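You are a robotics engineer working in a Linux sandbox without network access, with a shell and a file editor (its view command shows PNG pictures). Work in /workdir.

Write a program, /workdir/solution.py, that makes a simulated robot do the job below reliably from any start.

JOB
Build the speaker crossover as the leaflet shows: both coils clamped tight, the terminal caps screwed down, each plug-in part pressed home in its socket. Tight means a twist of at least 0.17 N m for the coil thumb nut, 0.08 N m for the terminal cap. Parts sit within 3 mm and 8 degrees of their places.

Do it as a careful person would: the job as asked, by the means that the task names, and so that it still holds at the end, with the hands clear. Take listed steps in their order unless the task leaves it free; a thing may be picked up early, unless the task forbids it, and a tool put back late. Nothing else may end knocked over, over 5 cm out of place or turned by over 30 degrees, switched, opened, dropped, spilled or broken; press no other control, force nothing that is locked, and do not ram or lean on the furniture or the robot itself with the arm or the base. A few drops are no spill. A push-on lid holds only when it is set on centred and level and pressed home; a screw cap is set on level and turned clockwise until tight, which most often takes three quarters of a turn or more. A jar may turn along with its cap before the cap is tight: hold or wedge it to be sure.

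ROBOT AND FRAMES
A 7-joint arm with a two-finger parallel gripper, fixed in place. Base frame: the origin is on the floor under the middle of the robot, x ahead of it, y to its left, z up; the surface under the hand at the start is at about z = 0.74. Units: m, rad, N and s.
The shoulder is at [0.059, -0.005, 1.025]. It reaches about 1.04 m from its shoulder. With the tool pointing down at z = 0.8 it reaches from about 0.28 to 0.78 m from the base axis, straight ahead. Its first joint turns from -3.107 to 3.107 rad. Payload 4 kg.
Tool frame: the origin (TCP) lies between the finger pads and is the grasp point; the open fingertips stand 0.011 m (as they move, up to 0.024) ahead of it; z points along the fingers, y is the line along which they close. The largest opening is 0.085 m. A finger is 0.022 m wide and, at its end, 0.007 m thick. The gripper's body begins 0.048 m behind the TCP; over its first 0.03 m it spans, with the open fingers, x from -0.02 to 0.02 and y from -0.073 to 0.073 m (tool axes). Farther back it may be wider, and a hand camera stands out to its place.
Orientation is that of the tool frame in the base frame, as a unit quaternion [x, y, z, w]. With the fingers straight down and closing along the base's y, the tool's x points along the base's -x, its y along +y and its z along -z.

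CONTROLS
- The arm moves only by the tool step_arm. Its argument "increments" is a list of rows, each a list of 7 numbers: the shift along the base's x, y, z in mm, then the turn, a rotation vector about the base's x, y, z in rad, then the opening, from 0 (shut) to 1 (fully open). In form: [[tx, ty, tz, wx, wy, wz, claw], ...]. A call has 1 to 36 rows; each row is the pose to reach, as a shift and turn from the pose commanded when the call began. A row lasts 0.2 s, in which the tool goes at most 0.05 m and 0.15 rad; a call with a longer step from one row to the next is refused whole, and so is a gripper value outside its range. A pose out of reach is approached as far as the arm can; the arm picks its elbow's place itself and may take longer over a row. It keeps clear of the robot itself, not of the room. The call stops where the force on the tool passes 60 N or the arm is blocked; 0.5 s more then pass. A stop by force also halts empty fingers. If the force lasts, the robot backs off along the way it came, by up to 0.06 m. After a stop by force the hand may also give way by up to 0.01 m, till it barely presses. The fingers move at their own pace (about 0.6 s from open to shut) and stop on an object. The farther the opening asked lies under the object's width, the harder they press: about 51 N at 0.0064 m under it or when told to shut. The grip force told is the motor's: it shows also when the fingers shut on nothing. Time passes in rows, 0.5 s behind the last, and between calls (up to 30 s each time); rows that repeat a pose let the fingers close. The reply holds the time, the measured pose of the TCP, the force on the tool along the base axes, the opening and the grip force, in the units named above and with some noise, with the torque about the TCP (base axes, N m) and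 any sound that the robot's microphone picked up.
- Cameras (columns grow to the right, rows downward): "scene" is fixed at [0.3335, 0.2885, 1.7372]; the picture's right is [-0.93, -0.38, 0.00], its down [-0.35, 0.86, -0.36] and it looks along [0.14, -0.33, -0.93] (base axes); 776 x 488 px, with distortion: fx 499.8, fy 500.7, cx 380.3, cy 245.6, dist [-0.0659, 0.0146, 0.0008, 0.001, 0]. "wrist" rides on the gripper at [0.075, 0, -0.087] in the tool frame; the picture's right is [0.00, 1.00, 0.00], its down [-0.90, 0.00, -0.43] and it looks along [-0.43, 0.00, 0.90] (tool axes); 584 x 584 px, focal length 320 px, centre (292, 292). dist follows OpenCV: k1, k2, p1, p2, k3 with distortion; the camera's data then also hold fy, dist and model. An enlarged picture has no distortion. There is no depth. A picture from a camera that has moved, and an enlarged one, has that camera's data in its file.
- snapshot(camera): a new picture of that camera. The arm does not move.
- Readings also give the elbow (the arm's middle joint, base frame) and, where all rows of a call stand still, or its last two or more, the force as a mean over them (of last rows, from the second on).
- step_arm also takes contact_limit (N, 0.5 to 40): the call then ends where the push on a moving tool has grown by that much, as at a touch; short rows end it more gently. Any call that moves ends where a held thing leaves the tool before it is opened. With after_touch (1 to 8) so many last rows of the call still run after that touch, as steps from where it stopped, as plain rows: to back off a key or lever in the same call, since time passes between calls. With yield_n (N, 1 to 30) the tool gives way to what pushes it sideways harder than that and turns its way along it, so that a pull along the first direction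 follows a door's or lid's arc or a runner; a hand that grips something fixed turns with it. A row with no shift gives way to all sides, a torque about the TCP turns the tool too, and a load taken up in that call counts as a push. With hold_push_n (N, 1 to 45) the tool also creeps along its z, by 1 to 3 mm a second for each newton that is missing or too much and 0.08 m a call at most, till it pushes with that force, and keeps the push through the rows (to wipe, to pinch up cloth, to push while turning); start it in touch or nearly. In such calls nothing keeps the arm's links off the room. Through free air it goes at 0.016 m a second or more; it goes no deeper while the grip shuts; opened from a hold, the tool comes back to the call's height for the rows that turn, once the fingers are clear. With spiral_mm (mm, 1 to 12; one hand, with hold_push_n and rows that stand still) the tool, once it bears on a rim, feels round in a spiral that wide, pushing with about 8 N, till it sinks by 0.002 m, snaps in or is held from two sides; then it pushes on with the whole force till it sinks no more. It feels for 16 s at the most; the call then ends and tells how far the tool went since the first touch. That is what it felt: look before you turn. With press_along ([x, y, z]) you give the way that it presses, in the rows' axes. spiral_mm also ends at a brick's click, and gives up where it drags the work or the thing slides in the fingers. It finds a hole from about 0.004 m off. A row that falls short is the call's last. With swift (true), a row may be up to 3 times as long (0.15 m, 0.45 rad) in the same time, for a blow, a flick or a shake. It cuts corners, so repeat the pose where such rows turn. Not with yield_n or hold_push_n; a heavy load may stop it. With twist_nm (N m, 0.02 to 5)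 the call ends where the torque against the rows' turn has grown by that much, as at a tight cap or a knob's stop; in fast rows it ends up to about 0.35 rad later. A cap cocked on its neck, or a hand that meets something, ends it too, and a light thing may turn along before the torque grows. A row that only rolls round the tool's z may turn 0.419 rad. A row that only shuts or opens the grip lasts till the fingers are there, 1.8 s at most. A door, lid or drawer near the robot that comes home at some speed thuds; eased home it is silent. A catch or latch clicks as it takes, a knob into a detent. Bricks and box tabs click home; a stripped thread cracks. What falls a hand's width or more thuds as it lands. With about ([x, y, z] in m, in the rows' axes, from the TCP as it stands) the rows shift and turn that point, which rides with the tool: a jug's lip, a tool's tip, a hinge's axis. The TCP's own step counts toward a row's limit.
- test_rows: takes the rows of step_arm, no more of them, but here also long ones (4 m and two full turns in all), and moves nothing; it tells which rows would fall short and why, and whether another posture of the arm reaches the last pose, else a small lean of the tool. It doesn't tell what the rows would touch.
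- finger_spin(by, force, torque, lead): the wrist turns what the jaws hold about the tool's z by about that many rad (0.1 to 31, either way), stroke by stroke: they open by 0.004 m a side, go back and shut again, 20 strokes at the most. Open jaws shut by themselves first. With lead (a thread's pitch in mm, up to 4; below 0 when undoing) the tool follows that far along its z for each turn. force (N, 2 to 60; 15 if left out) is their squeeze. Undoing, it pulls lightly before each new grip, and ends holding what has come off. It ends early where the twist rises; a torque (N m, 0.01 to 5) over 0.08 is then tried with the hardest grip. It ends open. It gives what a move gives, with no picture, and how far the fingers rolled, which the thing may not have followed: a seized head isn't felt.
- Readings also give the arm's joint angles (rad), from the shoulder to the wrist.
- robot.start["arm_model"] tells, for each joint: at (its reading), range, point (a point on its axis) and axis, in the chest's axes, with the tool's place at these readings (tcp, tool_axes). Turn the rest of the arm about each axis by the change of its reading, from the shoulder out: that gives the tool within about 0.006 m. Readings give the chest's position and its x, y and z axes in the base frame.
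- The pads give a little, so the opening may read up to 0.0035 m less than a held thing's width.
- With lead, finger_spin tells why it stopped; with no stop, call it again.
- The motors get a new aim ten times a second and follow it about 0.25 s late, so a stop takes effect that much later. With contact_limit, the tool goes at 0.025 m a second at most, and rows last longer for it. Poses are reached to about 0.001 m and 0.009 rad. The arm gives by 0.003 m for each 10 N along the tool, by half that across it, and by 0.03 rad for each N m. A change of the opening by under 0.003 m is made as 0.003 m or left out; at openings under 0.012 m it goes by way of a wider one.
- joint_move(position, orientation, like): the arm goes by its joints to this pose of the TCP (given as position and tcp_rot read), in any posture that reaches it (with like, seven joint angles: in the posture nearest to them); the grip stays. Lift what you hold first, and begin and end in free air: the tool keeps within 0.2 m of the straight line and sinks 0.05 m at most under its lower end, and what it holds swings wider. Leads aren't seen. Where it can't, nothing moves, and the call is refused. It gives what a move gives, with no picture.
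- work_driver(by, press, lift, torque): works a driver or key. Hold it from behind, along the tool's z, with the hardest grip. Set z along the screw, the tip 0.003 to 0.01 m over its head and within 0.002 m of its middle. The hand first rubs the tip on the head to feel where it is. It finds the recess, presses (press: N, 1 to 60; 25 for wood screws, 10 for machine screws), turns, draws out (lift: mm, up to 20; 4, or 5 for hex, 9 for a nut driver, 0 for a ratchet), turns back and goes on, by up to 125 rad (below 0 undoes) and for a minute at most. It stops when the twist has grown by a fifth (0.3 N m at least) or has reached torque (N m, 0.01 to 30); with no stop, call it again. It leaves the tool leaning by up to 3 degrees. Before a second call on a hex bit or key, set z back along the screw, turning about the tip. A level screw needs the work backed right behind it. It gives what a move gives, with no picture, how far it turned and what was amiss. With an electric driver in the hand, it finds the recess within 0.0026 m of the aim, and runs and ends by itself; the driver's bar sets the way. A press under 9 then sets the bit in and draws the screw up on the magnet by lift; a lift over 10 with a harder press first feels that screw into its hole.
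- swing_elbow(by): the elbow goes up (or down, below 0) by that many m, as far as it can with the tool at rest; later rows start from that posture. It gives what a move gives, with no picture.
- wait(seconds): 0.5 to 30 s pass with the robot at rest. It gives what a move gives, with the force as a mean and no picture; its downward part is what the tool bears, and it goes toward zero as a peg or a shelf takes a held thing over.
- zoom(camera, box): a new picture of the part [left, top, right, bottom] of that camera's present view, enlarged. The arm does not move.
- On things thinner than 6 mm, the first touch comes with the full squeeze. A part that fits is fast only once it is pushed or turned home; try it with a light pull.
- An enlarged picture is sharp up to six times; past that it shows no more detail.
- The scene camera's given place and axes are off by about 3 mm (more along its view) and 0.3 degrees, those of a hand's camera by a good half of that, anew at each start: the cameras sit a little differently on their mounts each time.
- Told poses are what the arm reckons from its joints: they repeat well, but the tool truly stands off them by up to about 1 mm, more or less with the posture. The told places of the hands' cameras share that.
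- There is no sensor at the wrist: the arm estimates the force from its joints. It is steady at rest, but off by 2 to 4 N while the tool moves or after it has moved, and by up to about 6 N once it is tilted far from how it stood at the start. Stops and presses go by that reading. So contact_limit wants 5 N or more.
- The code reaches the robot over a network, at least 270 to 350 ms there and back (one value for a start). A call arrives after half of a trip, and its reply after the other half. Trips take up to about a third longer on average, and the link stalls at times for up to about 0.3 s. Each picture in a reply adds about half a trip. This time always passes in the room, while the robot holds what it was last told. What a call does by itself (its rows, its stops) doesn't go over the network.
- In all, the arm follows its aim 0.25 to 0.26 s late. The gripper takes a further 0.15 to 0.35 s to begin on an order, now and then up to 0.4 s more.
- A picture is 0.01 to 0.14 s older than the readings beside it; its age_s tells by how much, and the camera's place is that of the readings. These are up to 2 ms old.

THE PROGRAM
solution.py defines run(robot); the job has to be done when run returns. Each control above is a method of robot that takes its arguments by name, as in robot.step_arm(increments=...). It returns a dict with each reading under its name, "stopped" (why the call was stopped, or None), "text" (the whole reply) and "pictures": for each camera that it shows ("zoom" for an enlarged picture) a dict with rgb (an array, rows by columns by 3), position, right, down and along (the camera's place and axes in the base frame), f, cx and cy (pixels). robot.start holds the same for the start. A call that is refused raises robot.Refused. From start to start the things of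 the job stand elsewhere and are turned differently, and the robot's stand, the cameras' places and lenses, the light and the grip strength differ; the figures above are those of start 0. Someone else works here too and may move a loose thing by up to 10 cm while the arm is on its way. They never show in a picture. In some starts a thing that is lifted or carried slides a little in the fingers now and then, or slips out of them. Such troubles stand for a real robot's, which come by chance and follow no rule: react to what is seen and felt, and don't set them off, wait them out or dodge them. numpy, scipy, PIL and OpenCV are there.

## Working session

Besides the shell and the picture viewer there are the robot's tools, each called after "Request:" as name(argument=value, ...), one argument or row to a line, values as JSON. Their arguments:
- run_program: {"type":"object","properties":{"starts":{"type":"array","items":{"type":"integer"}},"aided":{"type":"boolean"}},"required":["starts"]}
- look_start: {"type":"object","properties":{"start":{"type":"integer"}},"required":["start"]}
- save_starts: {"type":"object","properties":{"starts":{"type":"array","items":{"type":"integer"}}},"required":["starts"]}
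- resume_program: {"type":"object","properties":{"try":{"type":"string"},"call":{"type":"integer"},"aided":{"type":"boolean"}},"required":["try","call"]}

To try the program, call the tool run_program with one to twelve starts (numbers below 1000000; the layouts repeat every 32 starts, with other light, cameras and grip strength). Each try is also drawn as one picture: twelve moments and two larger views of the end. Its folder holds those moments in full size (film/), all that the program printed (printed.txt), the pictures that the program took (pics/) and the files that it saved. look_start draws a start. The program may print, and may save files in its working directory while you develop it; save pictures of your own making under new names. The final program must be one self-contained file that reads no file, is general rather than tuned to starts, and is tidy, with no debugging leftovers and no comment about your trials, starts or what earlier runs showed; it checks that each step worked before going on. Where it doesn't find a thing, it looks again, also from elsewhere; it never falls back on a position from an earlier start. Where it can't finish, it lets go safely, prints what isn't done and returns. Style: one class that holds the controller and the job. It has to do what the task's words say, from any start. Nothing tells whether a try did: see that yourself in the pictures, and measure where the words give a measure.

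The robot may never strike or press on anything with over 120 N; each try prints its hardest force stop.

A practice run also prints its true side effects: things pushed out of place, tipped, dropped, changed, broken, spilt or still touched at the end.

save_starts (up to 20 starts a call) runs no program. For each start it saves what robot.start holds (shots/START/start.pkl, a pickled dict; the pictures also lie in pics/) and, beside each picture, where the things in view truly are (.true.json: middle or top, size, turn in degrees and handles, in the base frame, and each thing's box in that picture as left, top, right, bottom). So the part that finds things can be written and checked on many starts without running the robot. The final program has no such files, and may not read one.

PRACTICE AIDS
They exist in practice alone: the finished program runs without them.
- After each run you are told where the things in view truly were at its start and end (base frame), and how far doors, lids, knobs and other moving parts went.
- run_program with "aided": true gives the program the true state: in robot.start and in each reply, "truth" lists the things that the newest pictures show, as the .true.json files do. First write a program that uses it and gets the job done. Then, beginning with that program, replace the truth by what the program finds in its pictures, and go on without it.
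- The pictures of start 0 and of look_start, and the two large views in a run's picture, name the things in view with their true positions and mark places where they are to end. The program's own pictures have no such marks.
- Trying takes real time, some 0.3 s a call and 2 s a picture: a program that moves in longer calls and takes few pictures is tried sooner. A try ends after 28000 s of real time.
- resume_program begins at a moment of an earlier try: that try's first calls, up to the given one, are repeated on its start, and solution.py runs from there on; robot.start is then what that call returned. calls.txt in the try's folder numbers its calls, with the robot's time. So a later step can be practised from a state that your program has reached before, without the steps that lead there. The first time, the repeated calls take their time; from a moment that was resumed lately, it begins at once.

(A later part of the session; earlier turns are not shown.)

```bash
cd /workdir && cat src/a_base.py
```

```text
"""Builds the speaker crossover: coils, clamp discs, thumb nuts, terminal caps and plug-in parts.

Lengths are in mm. Places are in the job frame: its origin lies on the table under the middle of the
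circuit board, x runs to the right along the board, y towards the leaflet and z up. Poses are 4 x 4 matrices.
"""
from collections import namedtuple
from contextlib import suppress
from functools import cache, lru_cache, reduce
from itertools import product

import cv2
import numpy as np
from scipy.optimize import least_squares, linear_sum_assignment
from scipy.spatial.transform import Rotation

# ---------------------------------------------------------------- the kit

TABLE_HEIGHT = 740.0
MAT_TOP, FOAM_TOP, BOARD_TOP, POST_SEAT, SOCKET_TOP, BORE_LEVEL = 9.0, 19.0, 21.0, 28.7, 30.0, 28.8
TABLE = (-900, 900, -900, 900)  # left, right, front, back
MAT = (-350, 350, -225, 115)
BORDER = (-372, 372, -247, 137)
BOARD = (-125, 125, -82, 82)
SEARCH_AREAS = [(-470, 470, -275, 330), (-670, 670, -275, 460)]  # round the mat, and farther afield
FOAMS = [(160, 330, y - 18, y + 18) for y in (15, -65, -145)]
PIN_LENGTH, FUNNEL_RADIUS = 8.0, 2.4
FUSE_LIP = (0.6, 3.0)  # how far it stands out, and its height
NUT_COLLAR = (6.5, 3.0)  # its radius and height, under the knurled head
STUD_TOPS = {(-80, 32): 65, (-8, 32): 61}
POST_TOPS = {(52, 42): 40, (98, 42): 40}
TORQUES = {'nut': 0.27, 'cap': 0.17}  # N m: what counts as tight, plus a margin for the reading's error
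MOST_PUSH = 47.0  # N
SUNK, PROUD = -4.5, 1.3  # between these, a part's top is felt at its right height
SQUEEZE = 12.0  # how far under a part's width the fingers are told to shut
RELEASE = 4.0  # how far over it they open between mounted parts

# Ranges of (red, blue, brightness) tones against the grey mat, and how softly each range ends.
COLOURS = {
    'red': [((0.5, -0.3, -3), (3, 0.15, 3), (0.1, 0.08, 1))],
    'orange': [((0.38, -3, -3), (1.0, -0.28, 3), (0.06, 0.08, 1)),
               ((0.25, -0.4, 0.08), (0.6, -0.14, 3), (0.05, 0.04, 0.08))],
    'yellow': [((0.05, -3, -3), (0.42, -0.62, 3), (0.06, 0.1, 1)),
               ((-0.12, -3, 0.1), (0.25, -0.24, 3), (0.05, 0.06, 0.1)),
               ((-0.12, -3, -0.4), (0.11, -0.4, 3), (0.04, 0.08, 0.1))],
    'green': [((-3, -3, -3), (-0.48, -0.42, 3), (0.08, 0.08, 1))],
    'blue': [((-0.6, 0.25, -3), (0.0, 3, 3), (0.1, 0.1, 1))],
    'white': [((-0.08, -0.2, 0.08), (0.16, 0.06, 3), (0.05, 0.05, 0.25))],
    'grey': [((0.015, -0.14, -0.6), (0.16, 0.05, 0.27), (0.03, 0.04, 0.15))],
    'black': [((-0.03, -0.14, -3), (0.17, 0.12, -0.33), (0.04, 0.05, 0.22))],
    'coil': [((-0.02, -0.2, -3), (0.4, 0.08, -0.5), (0.05, 0.05, 0.3)),
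             ((0.36, -3, -3), (3, -0.2, 3), (0.06, 0.08, 1))],
}

# kind: coil, disc, nut, cap or plug. size: of the body, as it stands in its place. place: of its foot's middle.
Spec = namedtuple('Spec', 'name kind colour size round pitch place')
KIT = [
    Spec('large coil', 'coil', 'coil', (52, 52, 26), True, 0, (-80, 32, BOARD_TOP)),
    Spec('small coil', 'coil', 'coil', (38, 38, 22), True, 0, (-8, 32, BOARD_TOP)),
    Spec("large coil's disc", 'disc', 'white', (30, 30, 8), True, 0, (-80, 32, BOARD_TOP + 26)),
    Spec("small coil's disc", 'disc', 'white', (30, 30, 8), True, 0, (-8, 32, BOARD_TOP + 22)),
    Spec("large coil's thumb nut", 'nut', 'yellow', (22, 22, 12), True, 0, (-80, 32, BOARD_TOP + 34)),
    Spec("small coil's thumb nut", 'nut', 'yellow', (22, 22, 12), True, 0, (-8, 32, BOARD_TOP + 30)),
    Spec('red terminal cap', 'cap', 'red', (18, 18, 18), True, 0, (52, 42, POST_SEAT)),
    Spec('black terminal cap', 'cap', 'black', (18, 18, 18), True, 0, (98, 42, POST_SEAT)),
    Spec('white resistor', 'plug', 'white', (26, 11, 24), False, 15, (48, -16, SOCKET_TOP)),
    Spec('grey resistor', 'plug', 'grey', (26, 11, 24), False, 15, (48, -54, SOCKET_TOP)),
    Spec('relay', 'plug', 'orange', (28, 13, 25), False, 20, (92, -16, SOCKET_TOP)),
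    Spec('fuse', 'plug', 'red', (30, 10, 22), False, 16, (92, -54, SOCKET_TOP)),
    Spec('film capacitor', 'plug', 'yellow', (31, 15, 25), False, 22, (2, -40, SOCKET_TOP)),
    Spec('midrange capacitor', 'plug', 'green', (18, 18, 30), True, 7.5, (-44, -40, SOCKET_TOP)),
    Spec('bass capacitor', 'plug', 'blue', (25, 25, 40), True, 10, (-88, -40, SOCKET_TOP)),
]

WHITE_RESISTOR, GREY_RESISTOR = (spec for spec in KIT if spec.name.endswith('resistor'))
WHITENESS = 0.12  # the brightness that parts the two


# ---------------------------------------------------------------- geometry

def pose(position=(0, 0, 0), rotvec=(0, 0, 0)):
    matrix = np.eye(4)
    matrix[:3, :3] = Rotation.from_rotvec(rotvec).as_matrix()
    matrix[:3, 3] = position
    return matrix


def shift(x=0.0, y=0.0, z=0.0):
    return pose((x, y, z))


def turn(axis, degrees):
    return pose(rotvec=np.radians(degrees) * np.eye(3)['xyz'.index(axis)])


def spins(axis, degrees):
    """A stack of turns about one axis."""
    poses = np.tile(np.eye(4), (len(degrees), 1, 1))
    poses[:, :3, :3] = Rotation.from_euler(axis, np.reshape(degrees, (-1, 1)), degrees=True).as_matrix()
    return poses


def carry(matrix, points):
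    """The points, given in a pose's own frame, in the frame around it."""
    return np.asarray(points, float) @ matrix[:3, :3].T + matrix[:3, 3]


def placed(matrix, position):
    """The same orientation at another position."""
    matrix = matrix.copy()
    matrix[:3, 3] = position
    return matrix


def rotvec_of(matrix):
    return Rotation.from_matrix(matrix[:3, :3]).as_rotvec()


def wrap(degrees, period=360):
    return (degrees + period / 2) % period - period / 2


def bearing(vector):
    return np.degrees(np.arctan2(vector[1], vector[0]))


def inside(rectangle, x, y, margin=0.0):
    left, right, front, back = rectangle
    return (x > left - margin) & (x < right + margin) & (y > front - margin) & (y < back + margin)


inv = np.linalg.inv
DOWN = turn('y', 180)


def lean_and_yaw(tool):
    """Splits a tool pose into its lean from straight down (a level rotation vector) and its yaw."""
    axis = np.cross((0, 0, -1), tool[:3, 2])
    sine = np.linalg.norm(axis)
    lean = axis * np.arctan2(sine, -tool[2, 2]) / max(sine, 1e-9)
    return lean, bearing((pose(rotvec=-lean) @ tool @ DOWN)[:3, 0])


def lean_of(tool):
    return np.degrees(np.arccos(np.clip(-tool[2, 2], -1, 1)))


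def tool_pose(position, yaw, lean=(0, 0, 0)):
    return pose(position, lean) @ turn('z', yaw) @ DOWN


# ---------------------------------------------------------------- the things on the table

# A box by its half sizes, its upright edges rounded: a cylinder when the rounding is its radius.
Solid = namedtuple('Solid', 'pose half rounding')


def block(rectangle, top):
    left, right, front, back = rectangle
    middle = shift((left + right) / 2, (front + back) / 2, top - 100)
    return Solid(middle, ((right - left) / 2, (back - front) / 2, 100), 0)


def pillar(x, y, radius, top):
    return Solid(shift(x, y, top - 100), (radius, radius, 100), radius)


def body_of(spec, part, margin=0.0):
    half = np.array(spec.size) / 2 + margin
    return Solid(part, half, half[0] * spec.round)


def pins_of(spec, part):
    return Solid(part @ shift(z=-(spec.size[2] + PIN_LENGTH) / 2), (spec.pitch / 2 + 1, 1, PIN_LENGTH / 2), 0)


def foot_of(spec):
    """The middle of a part's underside, or between its pins' tips."""
    return np.array([0, 0, -spec.size[2] / 2 - (PIN_LENGTH if spec.pitch else 0)])


def seat_of(spec):
    """The part's pose in its place."""
    return shift(*spec.place) @ shift(z=spec.size[2] / 2)


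@cache
def fixtures():
    """The table, the mat, the foam strips and the board with its studs, posts and sockets."""
    solids = [block(TABLE, 0), block(MAT, MAT_TOP), block(BOARD, BOARD_TOP)]
    solids += [block(strip, FOAM_TOP) for strip in FOAMS]
    solids += [pillar(*place, 3, top) for place, top in (STUD_TOPS | POST_TOPS).items()]
    solids += [pillar(*place, 8.5, POST_SEAT) for place in POST_TOPS]
    for spec in KIT:
        if spec.pitch:
            (x, y, _), (half_x, half_y, _) = spec.place, np.array(spec.size) / 2 + 1
            solids.append(block((x - half_x, x + half_x, y - half_y, y + half_y), SOCKET_TOP))
    return solids


def distance(solid, points):
    """How far the points lie outside the solid; below 0 inside it."""
    local = np.abs(carry(inv(solid.pose), points)) - solid.half
    x, y, z = local[..., 0] + solid.rounding, local[..., 1] + solid.rounding, local[..., 2]
    side = np.hypot(np.maximum(x, 0), np.maximum(y, 0)) + np.minimum(np.maximum(x, y), 0) - solid.rounding
    return np.hypot(np.maximum(side, 0), np.maximum(z, 0)) + np.minimum(np.maximum(side, z), 0)


@cache
def relief():
    """The heights of the mat, the foam and the board with its fittings, on a grid of 1 mm."""
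    grid = np.dstack(np.mgrid[-400:401, -300:301, 0:1])
    tops = [(solid, solid.pose[2, 3] + solid.half[2]) for solid in fixtures()]
    return reduce(np.maximum, (top * (distance(solid, grid + (0, 0, top - 1)) < 0) for solid, top in tops))


def ground(x, y):
    """The height of what a loose part can lie on."""
    return relief()[np.clip(x + 400.5, 0, 800).astype(int), np.clip(y + 300.5, 0, 600).astype(int)]


# ---------------------------------------------------------------- pictures

# matrix: takes points to pixels. eye: the camera's place.
View = namedtuple('View', 'rgb matrix eye')


def camera_pose(picture):
    camera = np.eye(4)
    camera[:3, :3] = np.transpose([picture['right'], picture['down'], picture['along']])
    camera[:3, 3] = np.asarray(picture['position']) * 1000
    return camera


def make_view(picture, camera):
    lens = np.array([[picture['f'], 0, picture['cx'] - 0.5],
                     [0, picture.get('fy', picture['f']), picture['cy'] - 0.5], [0, 0, 1]])
    rgb = np.ascontiguousarray(picture['rgb'])
    if 'dist' in picture:
        rgb = cv2.undistort(rgb, lens, np.asarray(picture['dist'], float))
    return View(rgb, lens @ inv(camera)[:3], camera[:3, 3])


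def project(view, points):
    rays = np.asarray(points, float) @ view.matrix[:, :3].T + view.matrix[:, 3]
    return rays[..., :2] / np.maximum(rays[..., 2:], 1.0)


def unproject(view, pixels, level):
    pixels = np.asarray(pixels, float)
    rays = np.concatenate([pixels, np.ones_like(pixels[..., :1])], -1) @ inv(view.matrix[:, :3]).T
    return view.eye + rays * (level - view.eye[2]) / np.minimum(rays[..., 2:], -1e-6)


def sample(image, pixels):
    """The image at these pixels (an array of rows by columns by 2); 0 outside."""
    return cv2.remap(image, pixels.astype(np.float32), None, cv2.INTER_LINEAR)


def top_view(view, xs, ys, level):
    x, y = np.meshgrid(xs, ys)
    return sample(view.rgb, project(view, np.stack([x, y, np.full_like(x, level)], -1))).astype(np.float32)


def blur(image, sigma):
    return cv2.GaussianBlur(image, (0, 0), sigma)


def ramp(value, low, high):
    return np.clip((value - low) / (high - low), 0, 1)


def tones(rgb, white=(0, 0, 0)):
    """Red and blue against green, and the brightness, all as logarithms and counted from the tones `white`.
    A pixel that is nearly burnt out has lost the light's colour cast, and a burnt-out red is redder than it reads."""
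    red, green, blue = np.moveaxis(np.log(np.asarray(rgb, np.float32) + 8), -1, 0)
    light = (red + green + blue) / 3
    cast, redness = ramp(-light, -5.56, -5.44), (red - green) * (1 + 0.5 * ramp(red, 5.52, 5.56))
    return np.stack([redness - cast * white[0], blue - green - cast * white[1], light - white[2]], -1)


def find_mat(views):
    """The job frame, roughly, from views in the base frame: by the green board and border and the pink foam."""
    step = 5.0
    xs, ys = np.arange(-300, 1400, step), np.arange(-950, 950, step)
    green = pink = 0
    for view in views:
        red, blue, _ = np.moveaxis(tones(top_view(view, xs, ys, TABLE_HEIGHT + 14)), -1, 0)
        green = np.maximum(green, ramp(-red, 0.15, 0.3) * ramp(-blue, -0.02, 0.1))
        pink = np.maximum(pink, ramp(red, 0.1, 0.2) * ramp(blue, -0.22, -0.1))
    seen = np.dstack([green, pink]).astype(np.float32)
    grid = np.arange(-450, 451, step)
    points = np.dstack([*np.meshgrid(grid, grid), np.zeros((len(grid), len(grid)))])

    def match(yaw):
        x, y, _ = np.moveaxis(carry(turn('z', -yaw), points), -1, 0)
        board, mat = inside(BOARD, x, y, -7), inside(MAT, x, y)
        foam = sum(inside(strip, x, y) for strip in FOAMS)
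        wanted = np.dstack([board + 0.5 * (inside(BORDER, x, y) & ~mat), 2.0 * foam])
        template = wanted - 0.5 * (mat[..., None] & (wanted == 0))
        _, best, _, (column, row) = cv2.minMaxLoc(cv2.matchTemplate(seen, template.astype(np.float32), cv2.TM_CCORR))
        middle = len(grid) // 2
        return best / wanted.sum(), yaw, (xs[column + middle], ys[row + middle], TABLE_HEIGHT)

    yaw = max(map(match, range(-180, 180, 6)))[1]
    score, yaw, position = max(map(match, yaw + np.arange(-4, 4.1, 0.5)))
    return score, shift(*position) @ turn('z', yaw)


def bores_of(spec):
    return [(spec.place[0] + side * spec.pitch / 2, spec.place[1], BORE_LEVEL) for side in (-1, 1)]


def find_bores(view, bores, reach):
    """The bores that this view shows, and their pixels; their pattern is sought up to `reach` from its place."""
    step = 0.25
    xs, ys = np.arange(-135, 135, step), np.arange(-90, 20, step)
    light = blur(top_view(view, xs, ys, BORE_LEVEL).mean(2), 1.0)
    ring = cv2.circle(np.zeros((29, 29), np.uint8), (14, 14), 14, 1)
    around = cv2.erode(blur(light, 1.5), ring)
    dark = (around - blur(light, 2.0)) / (around + 8)
    spots = []
    for row, column in np.argwhere((dark == cv2.dilate(dark, np.ones((15, 15)))) & (dark > 0.3)):
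        halfway = (around[row, column] + light[row, column]) / 2
        weight = np.maximum(halfway - light[row - 7:row + 8, column - 7:column + 8], 0)
        if weight.shape == (15, 15):
            offset = np.array([weight.sum(0), weight.sum(1)]) @ np.arange(-7, 8) / weight.sum()
            spots.append((xs[column] + step * offset[0], ys[row] + step * offset[1], BORE_LEVEL))
    spots = np.reshape(spots, (-1, 3))
    best_gaps, best_score = None, min(4, 0.8 * len(bores))
    for yaw in np.arange(-0.2, 0.21, 0.04) * reach:
        offsets = spots[None] - carry(turn('z', yaw), bores)[:, None]
        for offset in offsets[np.linalg.norm(offsets, axis=-1) < reach]:
            gaps = np.linalg.norm(offsets - offset, axis=-1)
            score = np.maximum(1 - (gaps.min(1) / 3) ** 2, 0).sum()
            if score > best_score:
                best_gaps, best_score = gaps, score
    if best_gaps is None:
        return [], []
    matched = best_gaps.min(1) < 3
    return bores[matched], project(view, spots[best_gaps.argmin(1)[matched]])
```

```bash
cd /workdir && cat src/b_vision.py
```

```text
# ---------------------------------------------------------------- fitting parts to pictures
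# A part's own frame lies in the middle of its body, z up as it is to stand, its pins along x.

Outline = namedtuple('Outline', 'points tangents normals sides radii weights pins marks')


@cache
def outline(spec):
    """Samples along a part's edges. An edge's normal is the sum of its two faces' normals; a cylinder's flanks
    are its axis, set off by the radius to one side as the camera sees it."""
    half, rows, up = np.array(spec.size) / 2, [], np.array([0, 0, 1.0])

    def line(start, end, count, normal, side, radius, weight=1.0, pin=False):
        way = np.subtract(end, start)
        length = np.linalg.norm(way)
        for share in (np.arange(count) + 0.5) / count:
            rows.append((start + way * share, way / length, normal, side, radius, weight * length / count, pin, pin))

    def circle(radius, z, count, outward, upward, rounding=0.0, weight=1.0):
        for angle in np.arange(count) * 2 * np.pi / count:
            radial = np.array([np.cos(angle), np.sin(angle), 0])
            rows.append(((radius - rounding) * radial + (z - upward * rounding) * up, np.cross(up, radial),
                         outward * radial + upward * up, 0, rounding, weight * 2 * np.pi * radius / count,
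                         False, not outward * upward))

    if spec.round:
        radius = half[0] - {'coil': 0.6, 'nut': 0.3, 'cap': 0.2}.get(spec.kind, 0.1)
        rounding = 1.2 if spec.kind == 'plug' else 0.7
        bottom = -half[2] + (NUT_COLLAR[1] if spec.kind == 'nut' else 0)
        circle(radius, half[2] - (2 if spec.kind == 'coil' else 0), 24, 1, 1, rounding)
        circle(half[0] if spec.kind == 'coil' else radius, bottom, 24, 1, -1, rounding)
        for side in (-1, 1):
            line((bottom + 1) * up, (half[2] - 1) * up, int(half[2] / 2) + 1, 0 * up, side, radius)
        for end in {'plug': (), 'cap': (-1,)}.get(spec.kind, (-1, 1)):
            circle(3.4, end * half[2], 10, 0, 0.99 * end, weight=2.5)
        if spec.kind == 'coil':
            circle(half[0] - 2, half[2], 16, 0, 0.99)
            circle(radius, 2 - half[2], 24, 0.99, 0)
        if spec.kind == 'nut':
            circle(NUT_COLLAR[0] - 0.7, -half[2], 16, 0, -0.99, weight=1.5)
    else:
        boxes = [(half, 0)]
        if spec.name == 'fuse':
            overhang, height = FUSE_LIP
            boxes = [(half - (overhang, overhang, height / 2), -height / 2),
                     (np.append(half[:2], height / 2), half[2] - height / 2)]
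        axes = [np.roll(np.eye(3), step, 0) for step in range(3)]
        for (corner, level), (along, first, second) in product(boxes, axes):
            for normal in (first + second, first - second, second - first, -first - second):
                middle, reach = normal * (corner - 0.7) + level * up, along * (corner - 0.7)
                if normal[2] * level >= 0:
                    line(middle - reach, middle + reach, int(reach.sum() / 2.5) + 1, normal, 0, 0.7)
    for x in (-spec.pitch / 2, spec.pitch / 2) if spec.pitch else ():
        tip = np.array([x, 0, -half[2] - PIN_LENGTH])
        for side in (-1, 1):
            line(tip + up, tip + (PIN_LENGTH - 0.5) * up, 4, 0 * up, side, 0.9, 1.4, True)
            for radial in side * np.eye(3)[:2]:
                line(tip + 0.3 * radial, tip + up + radial, 1, 0 * up, 0, 0, 2, True)
    return Outline(*(np.array(column, np.float32) for column in zip(*rows)))


def likeness(tone, colour):
    """How well each pixel has this colour, from 0 to 1."""
    return np.max([np.clip(np.minimum(tone - low, high - tone) / soft * 0.5 + 0.5, 0, 1).prod(-1)
                   for low, high, soft in np.array(COLOURS[colour], np.float32)], 0)


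def edges(tone, sigma):
    """Sharp edges as (cos, sin) of twice their normal's angle, of length 1 where they stand out clearly."""
    smooth = blur(tone * np.float32([0.5, 0.5, 1]), sigma)
    across, down = cv2.Sobel(smooth, -1, 1, 0), cv2.Sobel(smooth, -1, 0, 1)
    field = np.dstack([(across ** 2 - down ** 2).sum(2), 2 * (across * down).sum(2)])
    power = np.linalg.norm(field, axis=2) + 1e-12
    slope = np.sqrt(power)
    around, noise = blur(slope, 2.5 * sigma), np.median(slope)
    return field * (np.maximum(slope - around, 0) / (around + 3 * noise) / power)[..., None]


def evidence(view, spec, middle, white, in_hand=False):
    """The view cut down to the part's surroundings, with maps of edges and of colour steps at three scales.
    A part in the hand is seen more finely, but its colour is lost in the hand's shadow."""
    right = np.cross(view.matrix[2, :3], view.matrix[1, :3])
    here, beside = project(view, [middle, middle + right / np.linalg.norm(right)])
    scale, reach = np.linalg.norm(beside - here), 0.6 * max(spec.size) + 26
    zoom = min((7.0 if in_hand else 4.0) / scale, 1.0)
    size = int(2 * reach * scale * zoom)
    warp = np.array([[zoom, 0, size / 2 - zoom * here[0]], [0, zoom, size / 2 - zoom * here[1]], [0, 0, 1]])
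    per_mm = scale * zoom
    rgb = blur(view.rgb.astype(np.float32), 0.4 / zoom)
    rgb = cv2.warpAffine(rgb, warp[:2], (size, size), borderMode=cv2.BORDER_REPLICATE)
    tone = tones(rgb, white)
    edge, colour = edges(tone, 0.8), likeness(blur(tone, 0.8), spec.colour) * (not in_hand)
    maps = []
    for millimetres in (2.0, 0.7, 0.4 if spec.kind in ('nut', 'cap') else 0.25):
        sigma = max(millimetres * per_mm, 0.7)
        soft = blur(colour, sigma + 0.1 * per_mm)
        step = np.dstack([cv2.Sobel(soft, -1, 1, 0), cv2.Sobel(soft, -1, 0, 1)]) * (sigma + 0.1 * per_mm) * 0.31
        spread = blur(edge, sigma) * np.hypot(sigma, 0.8) * 1.3
        spread /= np.maximum(np.linalg.norm(spread, axis=2, keepdims=True), 1)
        maps.append(np.dstack([spread, step]).astype(np.float32))
    return View(maps, warp @ view.matrix, view.eye)


def agreement(spec, poses, views, scale, facing=None):
    """For each pose, how well the part's edges and colour agree with the views: about 1 for a clear match.
    With `facing`, an angle in the picture, only that side of the outline counts."""
    model = outline(spec)
    rotations, total = poses[:, :3, :3].astype(np.float32), 0
    body = 1 - model.pins
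    for view in views:
        eye = np.einsum('nji,nj->ni', rotations, view.eye - poses[:, :3, 3]).astype(np.float32)
        rays = model.points.T - eye[:, :, None]
        (tx, ty, tz), (rx, ry, rz) = model.tangents.T, rays.transpose(1, 0, 2)
        across = np.stack([ty * rz - tz * ry, tz * rx - tx * rz, tx * ry - ty * rx], 1)
        span = np.sqrt((across ** 2).sum(1))
        across /= span[:, None] + 1e-6
        side = np.clip(model.sides + (across * model.normals.T).sum(1), -1, 1)
        lens = (view.matrix[:, :3] @ rotations).astype(np.float32)
        pixels = lens @ (rays + across * (side * model.radii)[:, None])
        pixels = (pixels[:, :2] / pixels[:, 2:]).transpose(0, 2, 1)
        nx, ny = (inv(view.matrix[:, :3]).T[:2].astype(np.float32) @ rotations @ across).transpose(1, 0, 2)
        length = np.hypot(nx, ny) + 1e-12
        nx, ny = nx / length, ny / length
        seen = sample(view.rgb[scale], np.ascontiguousarray(pixels))
        edge = seen[..., 0] * (nx * nx - ny * ny) + seen[..., 1] * 2 * nx * ny
        step = -side * (seen[..., 2] * nx + seen[..., 3] * ny)
        weights = model.weights * span / np.linalg.norm(eye, axis=1, keepdims=True)
        if facing is not None:
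            weights *= ramp(side * (nx * np.cos(facing) + ny * np.sin(facing)), 0.3, 1)
        rim = (np.abs(side) >= 1) * body
        inner = (1 - rim) * body * np.clip(-(rays * model.normals.T).sum(1) / 40, 0, 1)
        if spec.pitch:
            share = np.clip((model.points[:, 2] + spec.size[2] / 2) / np.minimum(rz, -1e-3), 0, 1)
            x, y = model.points[:, 0] - share * rx, -share * ry
            if spec.round:
                covered = np.hypot(x, y) < spec.size[0] / 2
            else:
                covered = (np.abs(x) < spec.size[0] / 2) & (np.abs(y) < spec.size[1] / 2)
            inner += 2 * model.pins * ((eye[:, 2:] < -spec.size[2] / 2) | ~covered)
        matches = rim * (edge + step) + 0.5 * inner * (edge - 0.15 * model.marks)
        total += (weights * matches).sum(1) / (weights * rim).sum(1) / 2
    return total / len(views)


@cache
def hull(spec):
    """Points on a part's body, and its pins' tips."""
    model = outline(spec)
    body = (model.points + model.normals * model.radii[:, None] * 0.8)[model.pins == 0]
    if spec.round:
        body = np.vstack([body] + [body[:24] * (1, 1, share) for share in (-0.5, 0, 0.5)])
    return body, foot_of(spec) + [(-spec.pitch / 2, 0, 0), (spec.pitch / 2, 0, 0)]


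def floating(spec, poses):
    """For each pose, how far the part hangs over the ground; pins may stick in it."""
    gaps = []
    for points in hull(spec):
        x, y, z = (poses[:, :3, :3] @ points.T + poses[:, :3, 3:]).transpose(1, 0, 2)
        gaps.append((z - ground(x, y)).min(1))
    return np.minimum(gaps[0], np.maximum(gaps[1], 0))


def jiggled(poses, axes, spread, random):
    """The poses, each shifted and turned about its middle by chance; `spread` is in mm and degrees along `axes`."""
    steps = random.normal(size=(len(poses), 6)) * spread * random.uniform(0.2, 1.3, (len(poses), 1))
    steps *= random.random(steps.shape) < 0.6
    poses = poses.copy()
    poses[:, :3, 3] += steps[:, :3] @ axes.T
    poses[:, :3, :3] = Rotation.from_rotvec(np.radians(steps[:, 3:]) @ axes.T).as_matrix() @ poses[:, :3, :3]
    return poses


def climb(spec, poses, views, penalty, axes=np.eye(3), freedom=np.ones(6), flips=True):
    """The best pose near any of these, with its score: many climbers on coarse maps, ever fewer on finer ones."""
    random = np.random.default_rng(0)
    spread = np.array([1, 1, 1, 4, 4, 4]) * freedom
    for scale, keep, rounds, stride in ((0, 120, 3, 3.0), (0, 40, 3, 1.8), (1, 20, 4, 1.2), (1, 6, 4, 0.7),
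                                        (2, 2, 4, 0.4), (2, 1, 4, 0.2)):
        def rate(some):
            return agreement(spec, some, views, scale) - penalty(some)

        scores = rate(poses)
        order = np.argsort(-scores)[:keep]
        poses, scores = poses[order], scores[order]
        brood = min(600 // len(poses), 120)
        for _ in range(rounds):
            young = jiggled(np.repeat(poses, brood, 0), axes, spread * stride, random)
            count = len(young)
            if spec.round and spec.pitch:
                young = young @ spins('z', random.normal(size=count) * 40 * stride * (random.random(count) < 0.4))
            if flips and scale == 1:
                quarters = random.integers(4, size=count) * (random.random(count) < 0.3)
                young = young @ spins('y', quarters * (180 if spec.round else 90))
            rated = rate(young).reshape(-1, brood)
            best = young.reshape(-1, brood, 4, 4)[np.arange(len(poses)), rated.argmax(1)]
            better = rated.max(1) > scores
            poses[better], scores[better] = best[better], rated.max(1)[better]
    return scores[0], poses[0]


def body_tones(spec, part, views, white):
    """The tones that the views show well inside the part's outline."""
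    points = carry(part, hull(spec)[0] * np.reshape([0.4, 0.6, 0.8], (3, 1, 1)))
    return np.vstack([tones(sample(blur(view.rgb, 1.0), project(view, points)), white) for view in views])


def brightness(spec, part, views, white):
    return np.median(body_tones(spec, part, views, white)[..., 2])


def filling(spec, part, views, white):
    """How much of the part has its colour, in the view with the least glare."""
    return max(likeness(body_tones(spec, part, [view], white), spec.colour).mean() for view in views)


def judge(spec, part, views, white, slack=0):
    """How sure each view is to show the part in this pose, or up to `slack` beside it: over 0.3 for a fair match.
    An outline that lacks one side in all views is rather the corner of something larger."""
    maps = [evidence(view, spec, part[:3, 3], white) for view in views]
    nearby = np.array([shift(x, y) @ part for x, y in product(np.arange(-slack, slack + 0.1, 0.5), repeat=2)])
    scores = np.array([agreement(spec, nearby, [one], 2).max() for one in maps])
    sides = [[agreement(spec, part[None], [one], 0, angle)[0] for angle in np.arange(8) * np.pi / 4] for one in maps]
    closed = np.sort(sides)[:, 1].max()
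    return scores * ramp(filling(spec, part, views, white), 0.1, 0.6) * ramp(closed, 0, 0.2)


def fit_loose(spec, middle, views, white):
    """The pose of a part that lies, stands or leans somewhere near this point."""
    random, count = np.random.default_rng(0), 3000
    usual, rare = (90, [0, 180]) if spec.kind == 'plug' else (0, [90, 90, 180])
    resting = np.where(random.random(count) < 0.7, usual, random.choice(rare, count))
    poses = spins('z', random.uniform(0, 360, count)) @ spins('x', resting)
    poses = poses @ spins('z', random.uniform(0, 360, count) * (spec.round | (random.random(count) < 0.1)))
    poses = jiggled(poses, np.eye(3), np.outer(random.random(count) < 0.4, (0, 0, 0, 30, 30, 0)), random)
    poses[:, :2, 3] = middle[:2] + random.normal(size=(count, 2)) * 4
    poses[:, 2, 3] = -50
    poses[:, 2, 3] -= floating(spec, poses) - random.uniform(0, 10, count) * (random.random(count) < 0.15)

    def penalty(some):
        return 0.15 * ramp(np.abs(floating(spec, some)), 1, 12) + 0.04 * (some[:, 2, 2] < -0.6)

    maps = [evidence(view, spec, middle, white) for view in views]
    score, part = climb(spec, poses, maps, penalty)
    if spec.kind == 'disc' and part[2, 2] < 0:
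        part = part @ turn('x', 180)
    if (flat := laid_flat(spec, part)) is not None:
        slid = jiggled(np.repeat(flat[None], 30, 0), np.eye(3), (1, 1, 0, 0, 0, 2), random)
        flat_score, flat = climb(spec, slid, maps, penalty, freedom=np.array([1, 1, 0, 0, 0, 1]), flips=False)
        if flat_score > 0.7 * score:
            return flat
    return part


def fit_held(spec, expected, hand, view, white):
    """The pose of a part between the pads, where it may have slid and tipped from the expected one.
    One view tells little of depth, so a level shift along the line of sight counts as unlikely."""
    random, freedom = np.random.default_rng(0), np.array([1, 0.2, 1, 0, 1, 0])
    poses = np.repeat(expected[None], 1500, 0)
    poses[1:] = jiggled(poses[1:], hand[:3, :3], freedom * (4, 2, 4, 5, 12, 5), random)
    sight = (expected[:3, 3] - view.eye) * (1, 1, 0) / np.linalg.norm(expected[:3, 3] - view.eye)

    def penalty(some):
        slid = some[:, :3, 3] - expected[:3, 3]
        tipped = np.degrees(np.linalg.norm(some[:, :3, 2] - expected[:3, 2], axis=1))
        spun = 1 - some[:, :3, 0] @ expected[:3, 0]
        return (0.1 * np.hypot(slid @ sight, 0.7) + 0.25 * spun
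                - 0.04 * np.exp(-(slid ** 2).sum(1) / 4) - 0.03 * np.exp(-tipped / 2))

    maps = [evidence(view, spec, expected[:3, 3], white, in_hand=True)]
    return climb(spec, poses, maps, penalty, hand[:3, :3], freedom, flips=False)[1]


def find_cross(spec, part, view):
    """How many degrees a round capacitor is turned from this pose, by the cross on its top, which lies at
    45 degrees to its pins; 0 if unclear."""
    step, turns = 0.2, np.arange(-30, 31)
    face = np.dstack(np.mgrid[-50:51, -50:51, 0:1])[..., [1, 0, 2]] * step + (0, 0, spec.size[2] / 2)
    light = blur(tones(sample(view.rgb, project(view, carry(part, face))))[..., 2], 1.0)
    middles = np.mgrid[30:71, 30:71].reshape(2, -1, 1).transpose(1, 2, 0)
    rays = np.exp(1j * np.radians(np.add.outer(turns, range(0, 360, 45))))
    spots = np.outer(rays, np.linspace(0.09, 0.18, 6) * spec.size[0] / step).ravel()
    seen = sample(light, middles + np.stack([spots.real, spots.imag], 1)).reshape(len(middles), len(turns), 8, -1)
    darker = seen[:, :, 0::2].mean(3).min(2)[..., None, None] - seen[:, :, 1::2]
    scores = (np.sign(darker) * np.sqrt(np.abs(darker))).mean((2, 3)).max(0)
    return turns[scores.argmax()] * (scores.max() > 0.15)


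def find_socket(spec, view, white):
    """How far the socket's funnels are seen from their reckoned places, across the line of sight; 0 if unclear."""
    angles = np.arange(32) * np.pi / 16
    ring = FUNNEL_RADIUS * np.stack([np.cos(angles), np.sin(angles), 0 * angles], 1)
    rims = np.array([ring + spec.place + (side * spec.pitch / 2, 0, 0) for side in (-1, 1)])
    across = np.cross(spec.place - view.eye, (0, 0, 1))
    axes = np.array([axis / np.linalg.norm(axis) for axis in (across, np.cross(across, spec.place - view.eye))])
    shifts = np.mgrid[-2.5:2.5:51j, -2.5:2.5:51j].reshape(2, -1).T @ axes
    maps = evidence(view, spec, np.array(spec.place), white, in_hand=True)
    dx, dy = (project(maps, np.roll(rims, 1, 1)) - project(maps, np.roll(rims, -1, 1))).reshape(-1, 2).T
    seen = sample(maps.rgb[2], project(maps, shifts[:, None] + rims.reshape(-1, 3)))
    scores = ((seen[..., 0] * (dy * dy - dx * dx) - seen[..., 1] * 2 * dx * dy) / (dx * dx + dy * dy)).mean(1)
    scores -= 0.01 * (shifts ** 2).sum(1)
    return shifts[scores.argmax()] * (scores.max() > 0.2)


def laid_flat(spec, part):
    """The pose set exactly level on the ground, if the part rests in its usual way on one level; else None."""
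    down = -part[2, :3]
    usual = np.array([0, 0, -1.0]) if not spec.pitch else down * (spec.round, 1, 0)
    if spec.name == 'fuse':
        usual[2] = -FUSE_LIP[0] / (spec.size[2] - FUSE_LIP[1])
    usual = usual / max(np.linalg.norm(usual), 1e-9)
    if down @ usual < np.cos(np.radians(7 if spec.pitch else 10)):
        return None
    flat = part @ pose(rotvec=np.cross(usual, down))
    body, pins = hull(spec)
    x, y, z = carry(flat, np.vstack([body * 0.88, pins * (0.9 if spec.pitch else 0)])).T
    level = ground(*flat[:2, 3])
    height = level + (body @ usual).max() + 0.15
    if (ground(x, y) > np.maximum(level, z + 1)).any() or abs(flat[2, 3] - height) > 3.5:
        return None
    return placed(flat, (*flat[:2, 3], height))


# ---------------------------------------------------------------- searching the table

Sighting = namedtuple('Sighting', 'score spec part light')


def kinds_of(specs):
    """One of each set of parts that look the same."""
    return list({(spec.size, spec.colour): spec for spec in specs}.values())


def spot_parts(view, specs, white, area):
    """For each spec, the places in this view where a closed outline of its size holds its colour: (score, x, y, z)."""
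    corners = unproject(view, [(0, 0), (0, 584), (584, 0), (584, 584)], 16)[:, :2]
    low, high = np.maximum(corners.min(0), area[::2]), np.minimum(corners.max(0), area[1::2])
    xs, ys = np.arange(low[0], high[0]), np.arange(low[1], high[1])
    if min(len(xs), len(ys)) < 30:
        return [[] for _ in specs]
    rgb = top_view(view._replace(rgb=blur(view.rgb, 0.7)), xs, ys, 16)
    valid = cv2.erode((rgb.sum(2) > 0).astype(np.float32), np.ones((7, 7)))
    tone = tones(rgb, white)
    edge = edges(tone, 0.8) * valid[..., None]
    angles = np.arange(16) * np.pi / 8
    facing = [blur(edge @ np.float32([np.cos(2 * angle), np.sin(2 * angle)]), 0.8) for angle in angles[:8]]
    facing = [np.pad(cv2.dilate(ramp(strength, 0, 0.15), np.ones((2, 2))), 45) for strength in facing] * 2
    tone, valid = blur(tone, 0.8)[::2, ::2], valid[::2, ::2]

    def outlined(angle, strength, radius):
        row, column = 45 + round(radius * np.sin(angle)), 45 + round(radius * np.cos(angle))
        return strength[row:row + len(ys):2, column:column + len(xs):2]

    def mean_between(image, inner, outer):
        radii = np.hypot(*np.mgrid[-48:49:2, -48:49:2])
        kernel = ((radii >= inner) & (radii <= outer)).astype(np.float32)
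        return cv2.filter2D(image, -1, kernel / kernel.sum())

    def raised(x, y):
        return unproject(view, project(view, (x, y, 16)), 31 if inside(BOARD, x, y) else 16)

    found = []
    for spec in specs:
        inner, outer = min(spec.size[0], max(spec.size[1:])) / 2, np.linalg.norm(spec.size) / 2
        sizes = np.arange(inner - 3, outer + 1, 2)
        closed = np.mean([np.max([outlined(angle, strength, radius) for radius in sizes], 0)
                          for angle, strength in zip(angles, facing)], 0)
        colour = likeness(tone, spec.colour) * valid
        within, beyond = mean_between(colour, 0, inner - 1), mean_between(colour, inner + 5, outer + 6)
        score = blur(closed ** 2 * (0.15 + within) * (1 - 0.7 * beyond), 0.8)
        peaks = np.argwhere((score == cv2.dilate(score, np.ones((11, 11)))) & (score > 0.15))
        found.append([(score[row, column], *raised(xs[2 * column], ys[2 * row])) for row, column in peaks])
    return found


def find_parts(views, wanted, white, area, trust):
    """The poses of the wanted parts in the area, by spec; each thing on the table counts as one part only.
    `trust` weighs a sighting of a spec at a point."""
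    kinds = kinds_of(wanted)
    spots = [sum(lists, []) for lists in zip(*(spot_parts(view, kinds, white, area) for view in views))]
    sightings = []
    for spec, found in zip(kinds, spots):
        tried = []
        for score, *point in sorted(found, reverse=True):
            point = np.array(point)
            if score < 0.25 or len(tried) > 12:
                break
            near = [view for view in views if np.abs(project(view, point) - 292).max() < 292 - max(spec.size)]
            if near and trust(spec, point) and all(np.linalg.norm(point - other) > 14 for other in tried):
                tried.append(point)
                near = sorted(near, key=lambda view: np.linalg.norm(view.eye - point))[:3]
                part = fit_loose(spec, point, near, white)
                score = (np.sqrt(score) * judge(spec, part, near, white).mean() - 0.1) * trust(spec, part[:3, 3])
                sightings.append(Sighting(score, spec, part, brightness(spec, part, near, white)))
    things = []
    for sighting in sorted(sightings, key=lambda sighting: -sighting.score):
        same = [thing for thing in things if distance(body_of(thing[0].spec, thing[0].part), sighting.part[:3, 3]) < 3]
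        if same:
            same[0].append(sighting)
        elif sighting.score > 0:
            things.append([sighting])

    def fitting(spec, thing):
        return next((sighting for sighting in thing if sighting.spec.size == spec.size
                     and (sighting.spec.colour == spec.colour or spec.kind == 'plug')), Sighting(0, spec, None, 0))

    table = [[fitting(spec, thing) for thing in things] for spec in wanted]
    scores = np.reshape([[max(sighting.score, 0) for sighting in row] for row in table], (len(wanted), -1))
    chosen = {wanted[row]: table[row][column] for row, column in zip(*linear_sum_assignment(scores, maximize=True))
              if scores[row, column] > 0}
    if WHITE_RESISTOR in wanted:
        shades = [GREY_RESISTOR, WHITE_RESISTOR]
        resistors = sorted((chosen.pop(spec) for spec in shades if spec in chosen), key=lambda one: one.light)
        chosen.update(zip(shades[1:] if len(resistors) == 1 and resistors[0].light > WHITENESS else shades, resistors))
    return {spec: sighting.part for spec, sighting in chosen.items()}


def find_white(views):
    """The tones of the grey mat, against which all colours are told."""
    xs, ys = np.arange(-340.0, -130, 4), np.arange(-215.0, 100, 4)
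    pixels = np.vstack([top_view(view, xs, ys, MAT_TOP).reshape(-1, 3) for view in views])
    return np.median(tones(pixels[pixels.sum(1) > 0]), 0)


def find_leaflet(views, white):
    """The pose of the middle of the leaflet's front edge, by where the white paper meets the table."""
    xs, ys = np.arange(-480.0, 480, 2), np.arange(60.0, 400, 2)
    paper, count = 0, 0
    for view in views:
        rgb = top_view(view, xs, ys, 0)
        valid = rgb.sum(2) > 0
        red, blue, light = np.moveaxis(tones(rgb, white), -1, 0)
        paper, count = paper + valid * (red - blue < 0.35) * ramp(light, -0.35, -0.1) * (red > -0.1), count + valid
    paper = np.where(count > 0, paper / np.maximum(count, 1), 0.3).astype(np.float32)
    paper[inside(BORDER, *np.meshgrid(xs, ys))] = 0
    template = np.zeros((17, 231), np.float32)
    template[:8, 10:-10], template[8:], template[8:, 10:-10] = -1, -1, 1
    options = []
    for yaw in np.arange(-25, 25.1, 1):
        warp = cv2.getRotationMatrix2D((len(xs) / 2, len(ys) / 3), yaw, 1)
        turned = cv2.warpAffine(paper, warp, paper.shape[::-1])
        response = cv2.filter2D(turned, -1, template, borderType=cv2.BORDER_CONSTANT)
        _, best, _, pixel = cv2.minMaxLoc(response)
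        column, row = cv2.invertAffineTransform(warp) @ (*pixel, 1)
        options.append((best / (9 * 211), xs[0] + 2 * column, ys[0] + 2 * row - 1, yaw))
    score, x, y, yaw = max(options)
    return score, shift(x, y) @ turn('z', yaw)
```

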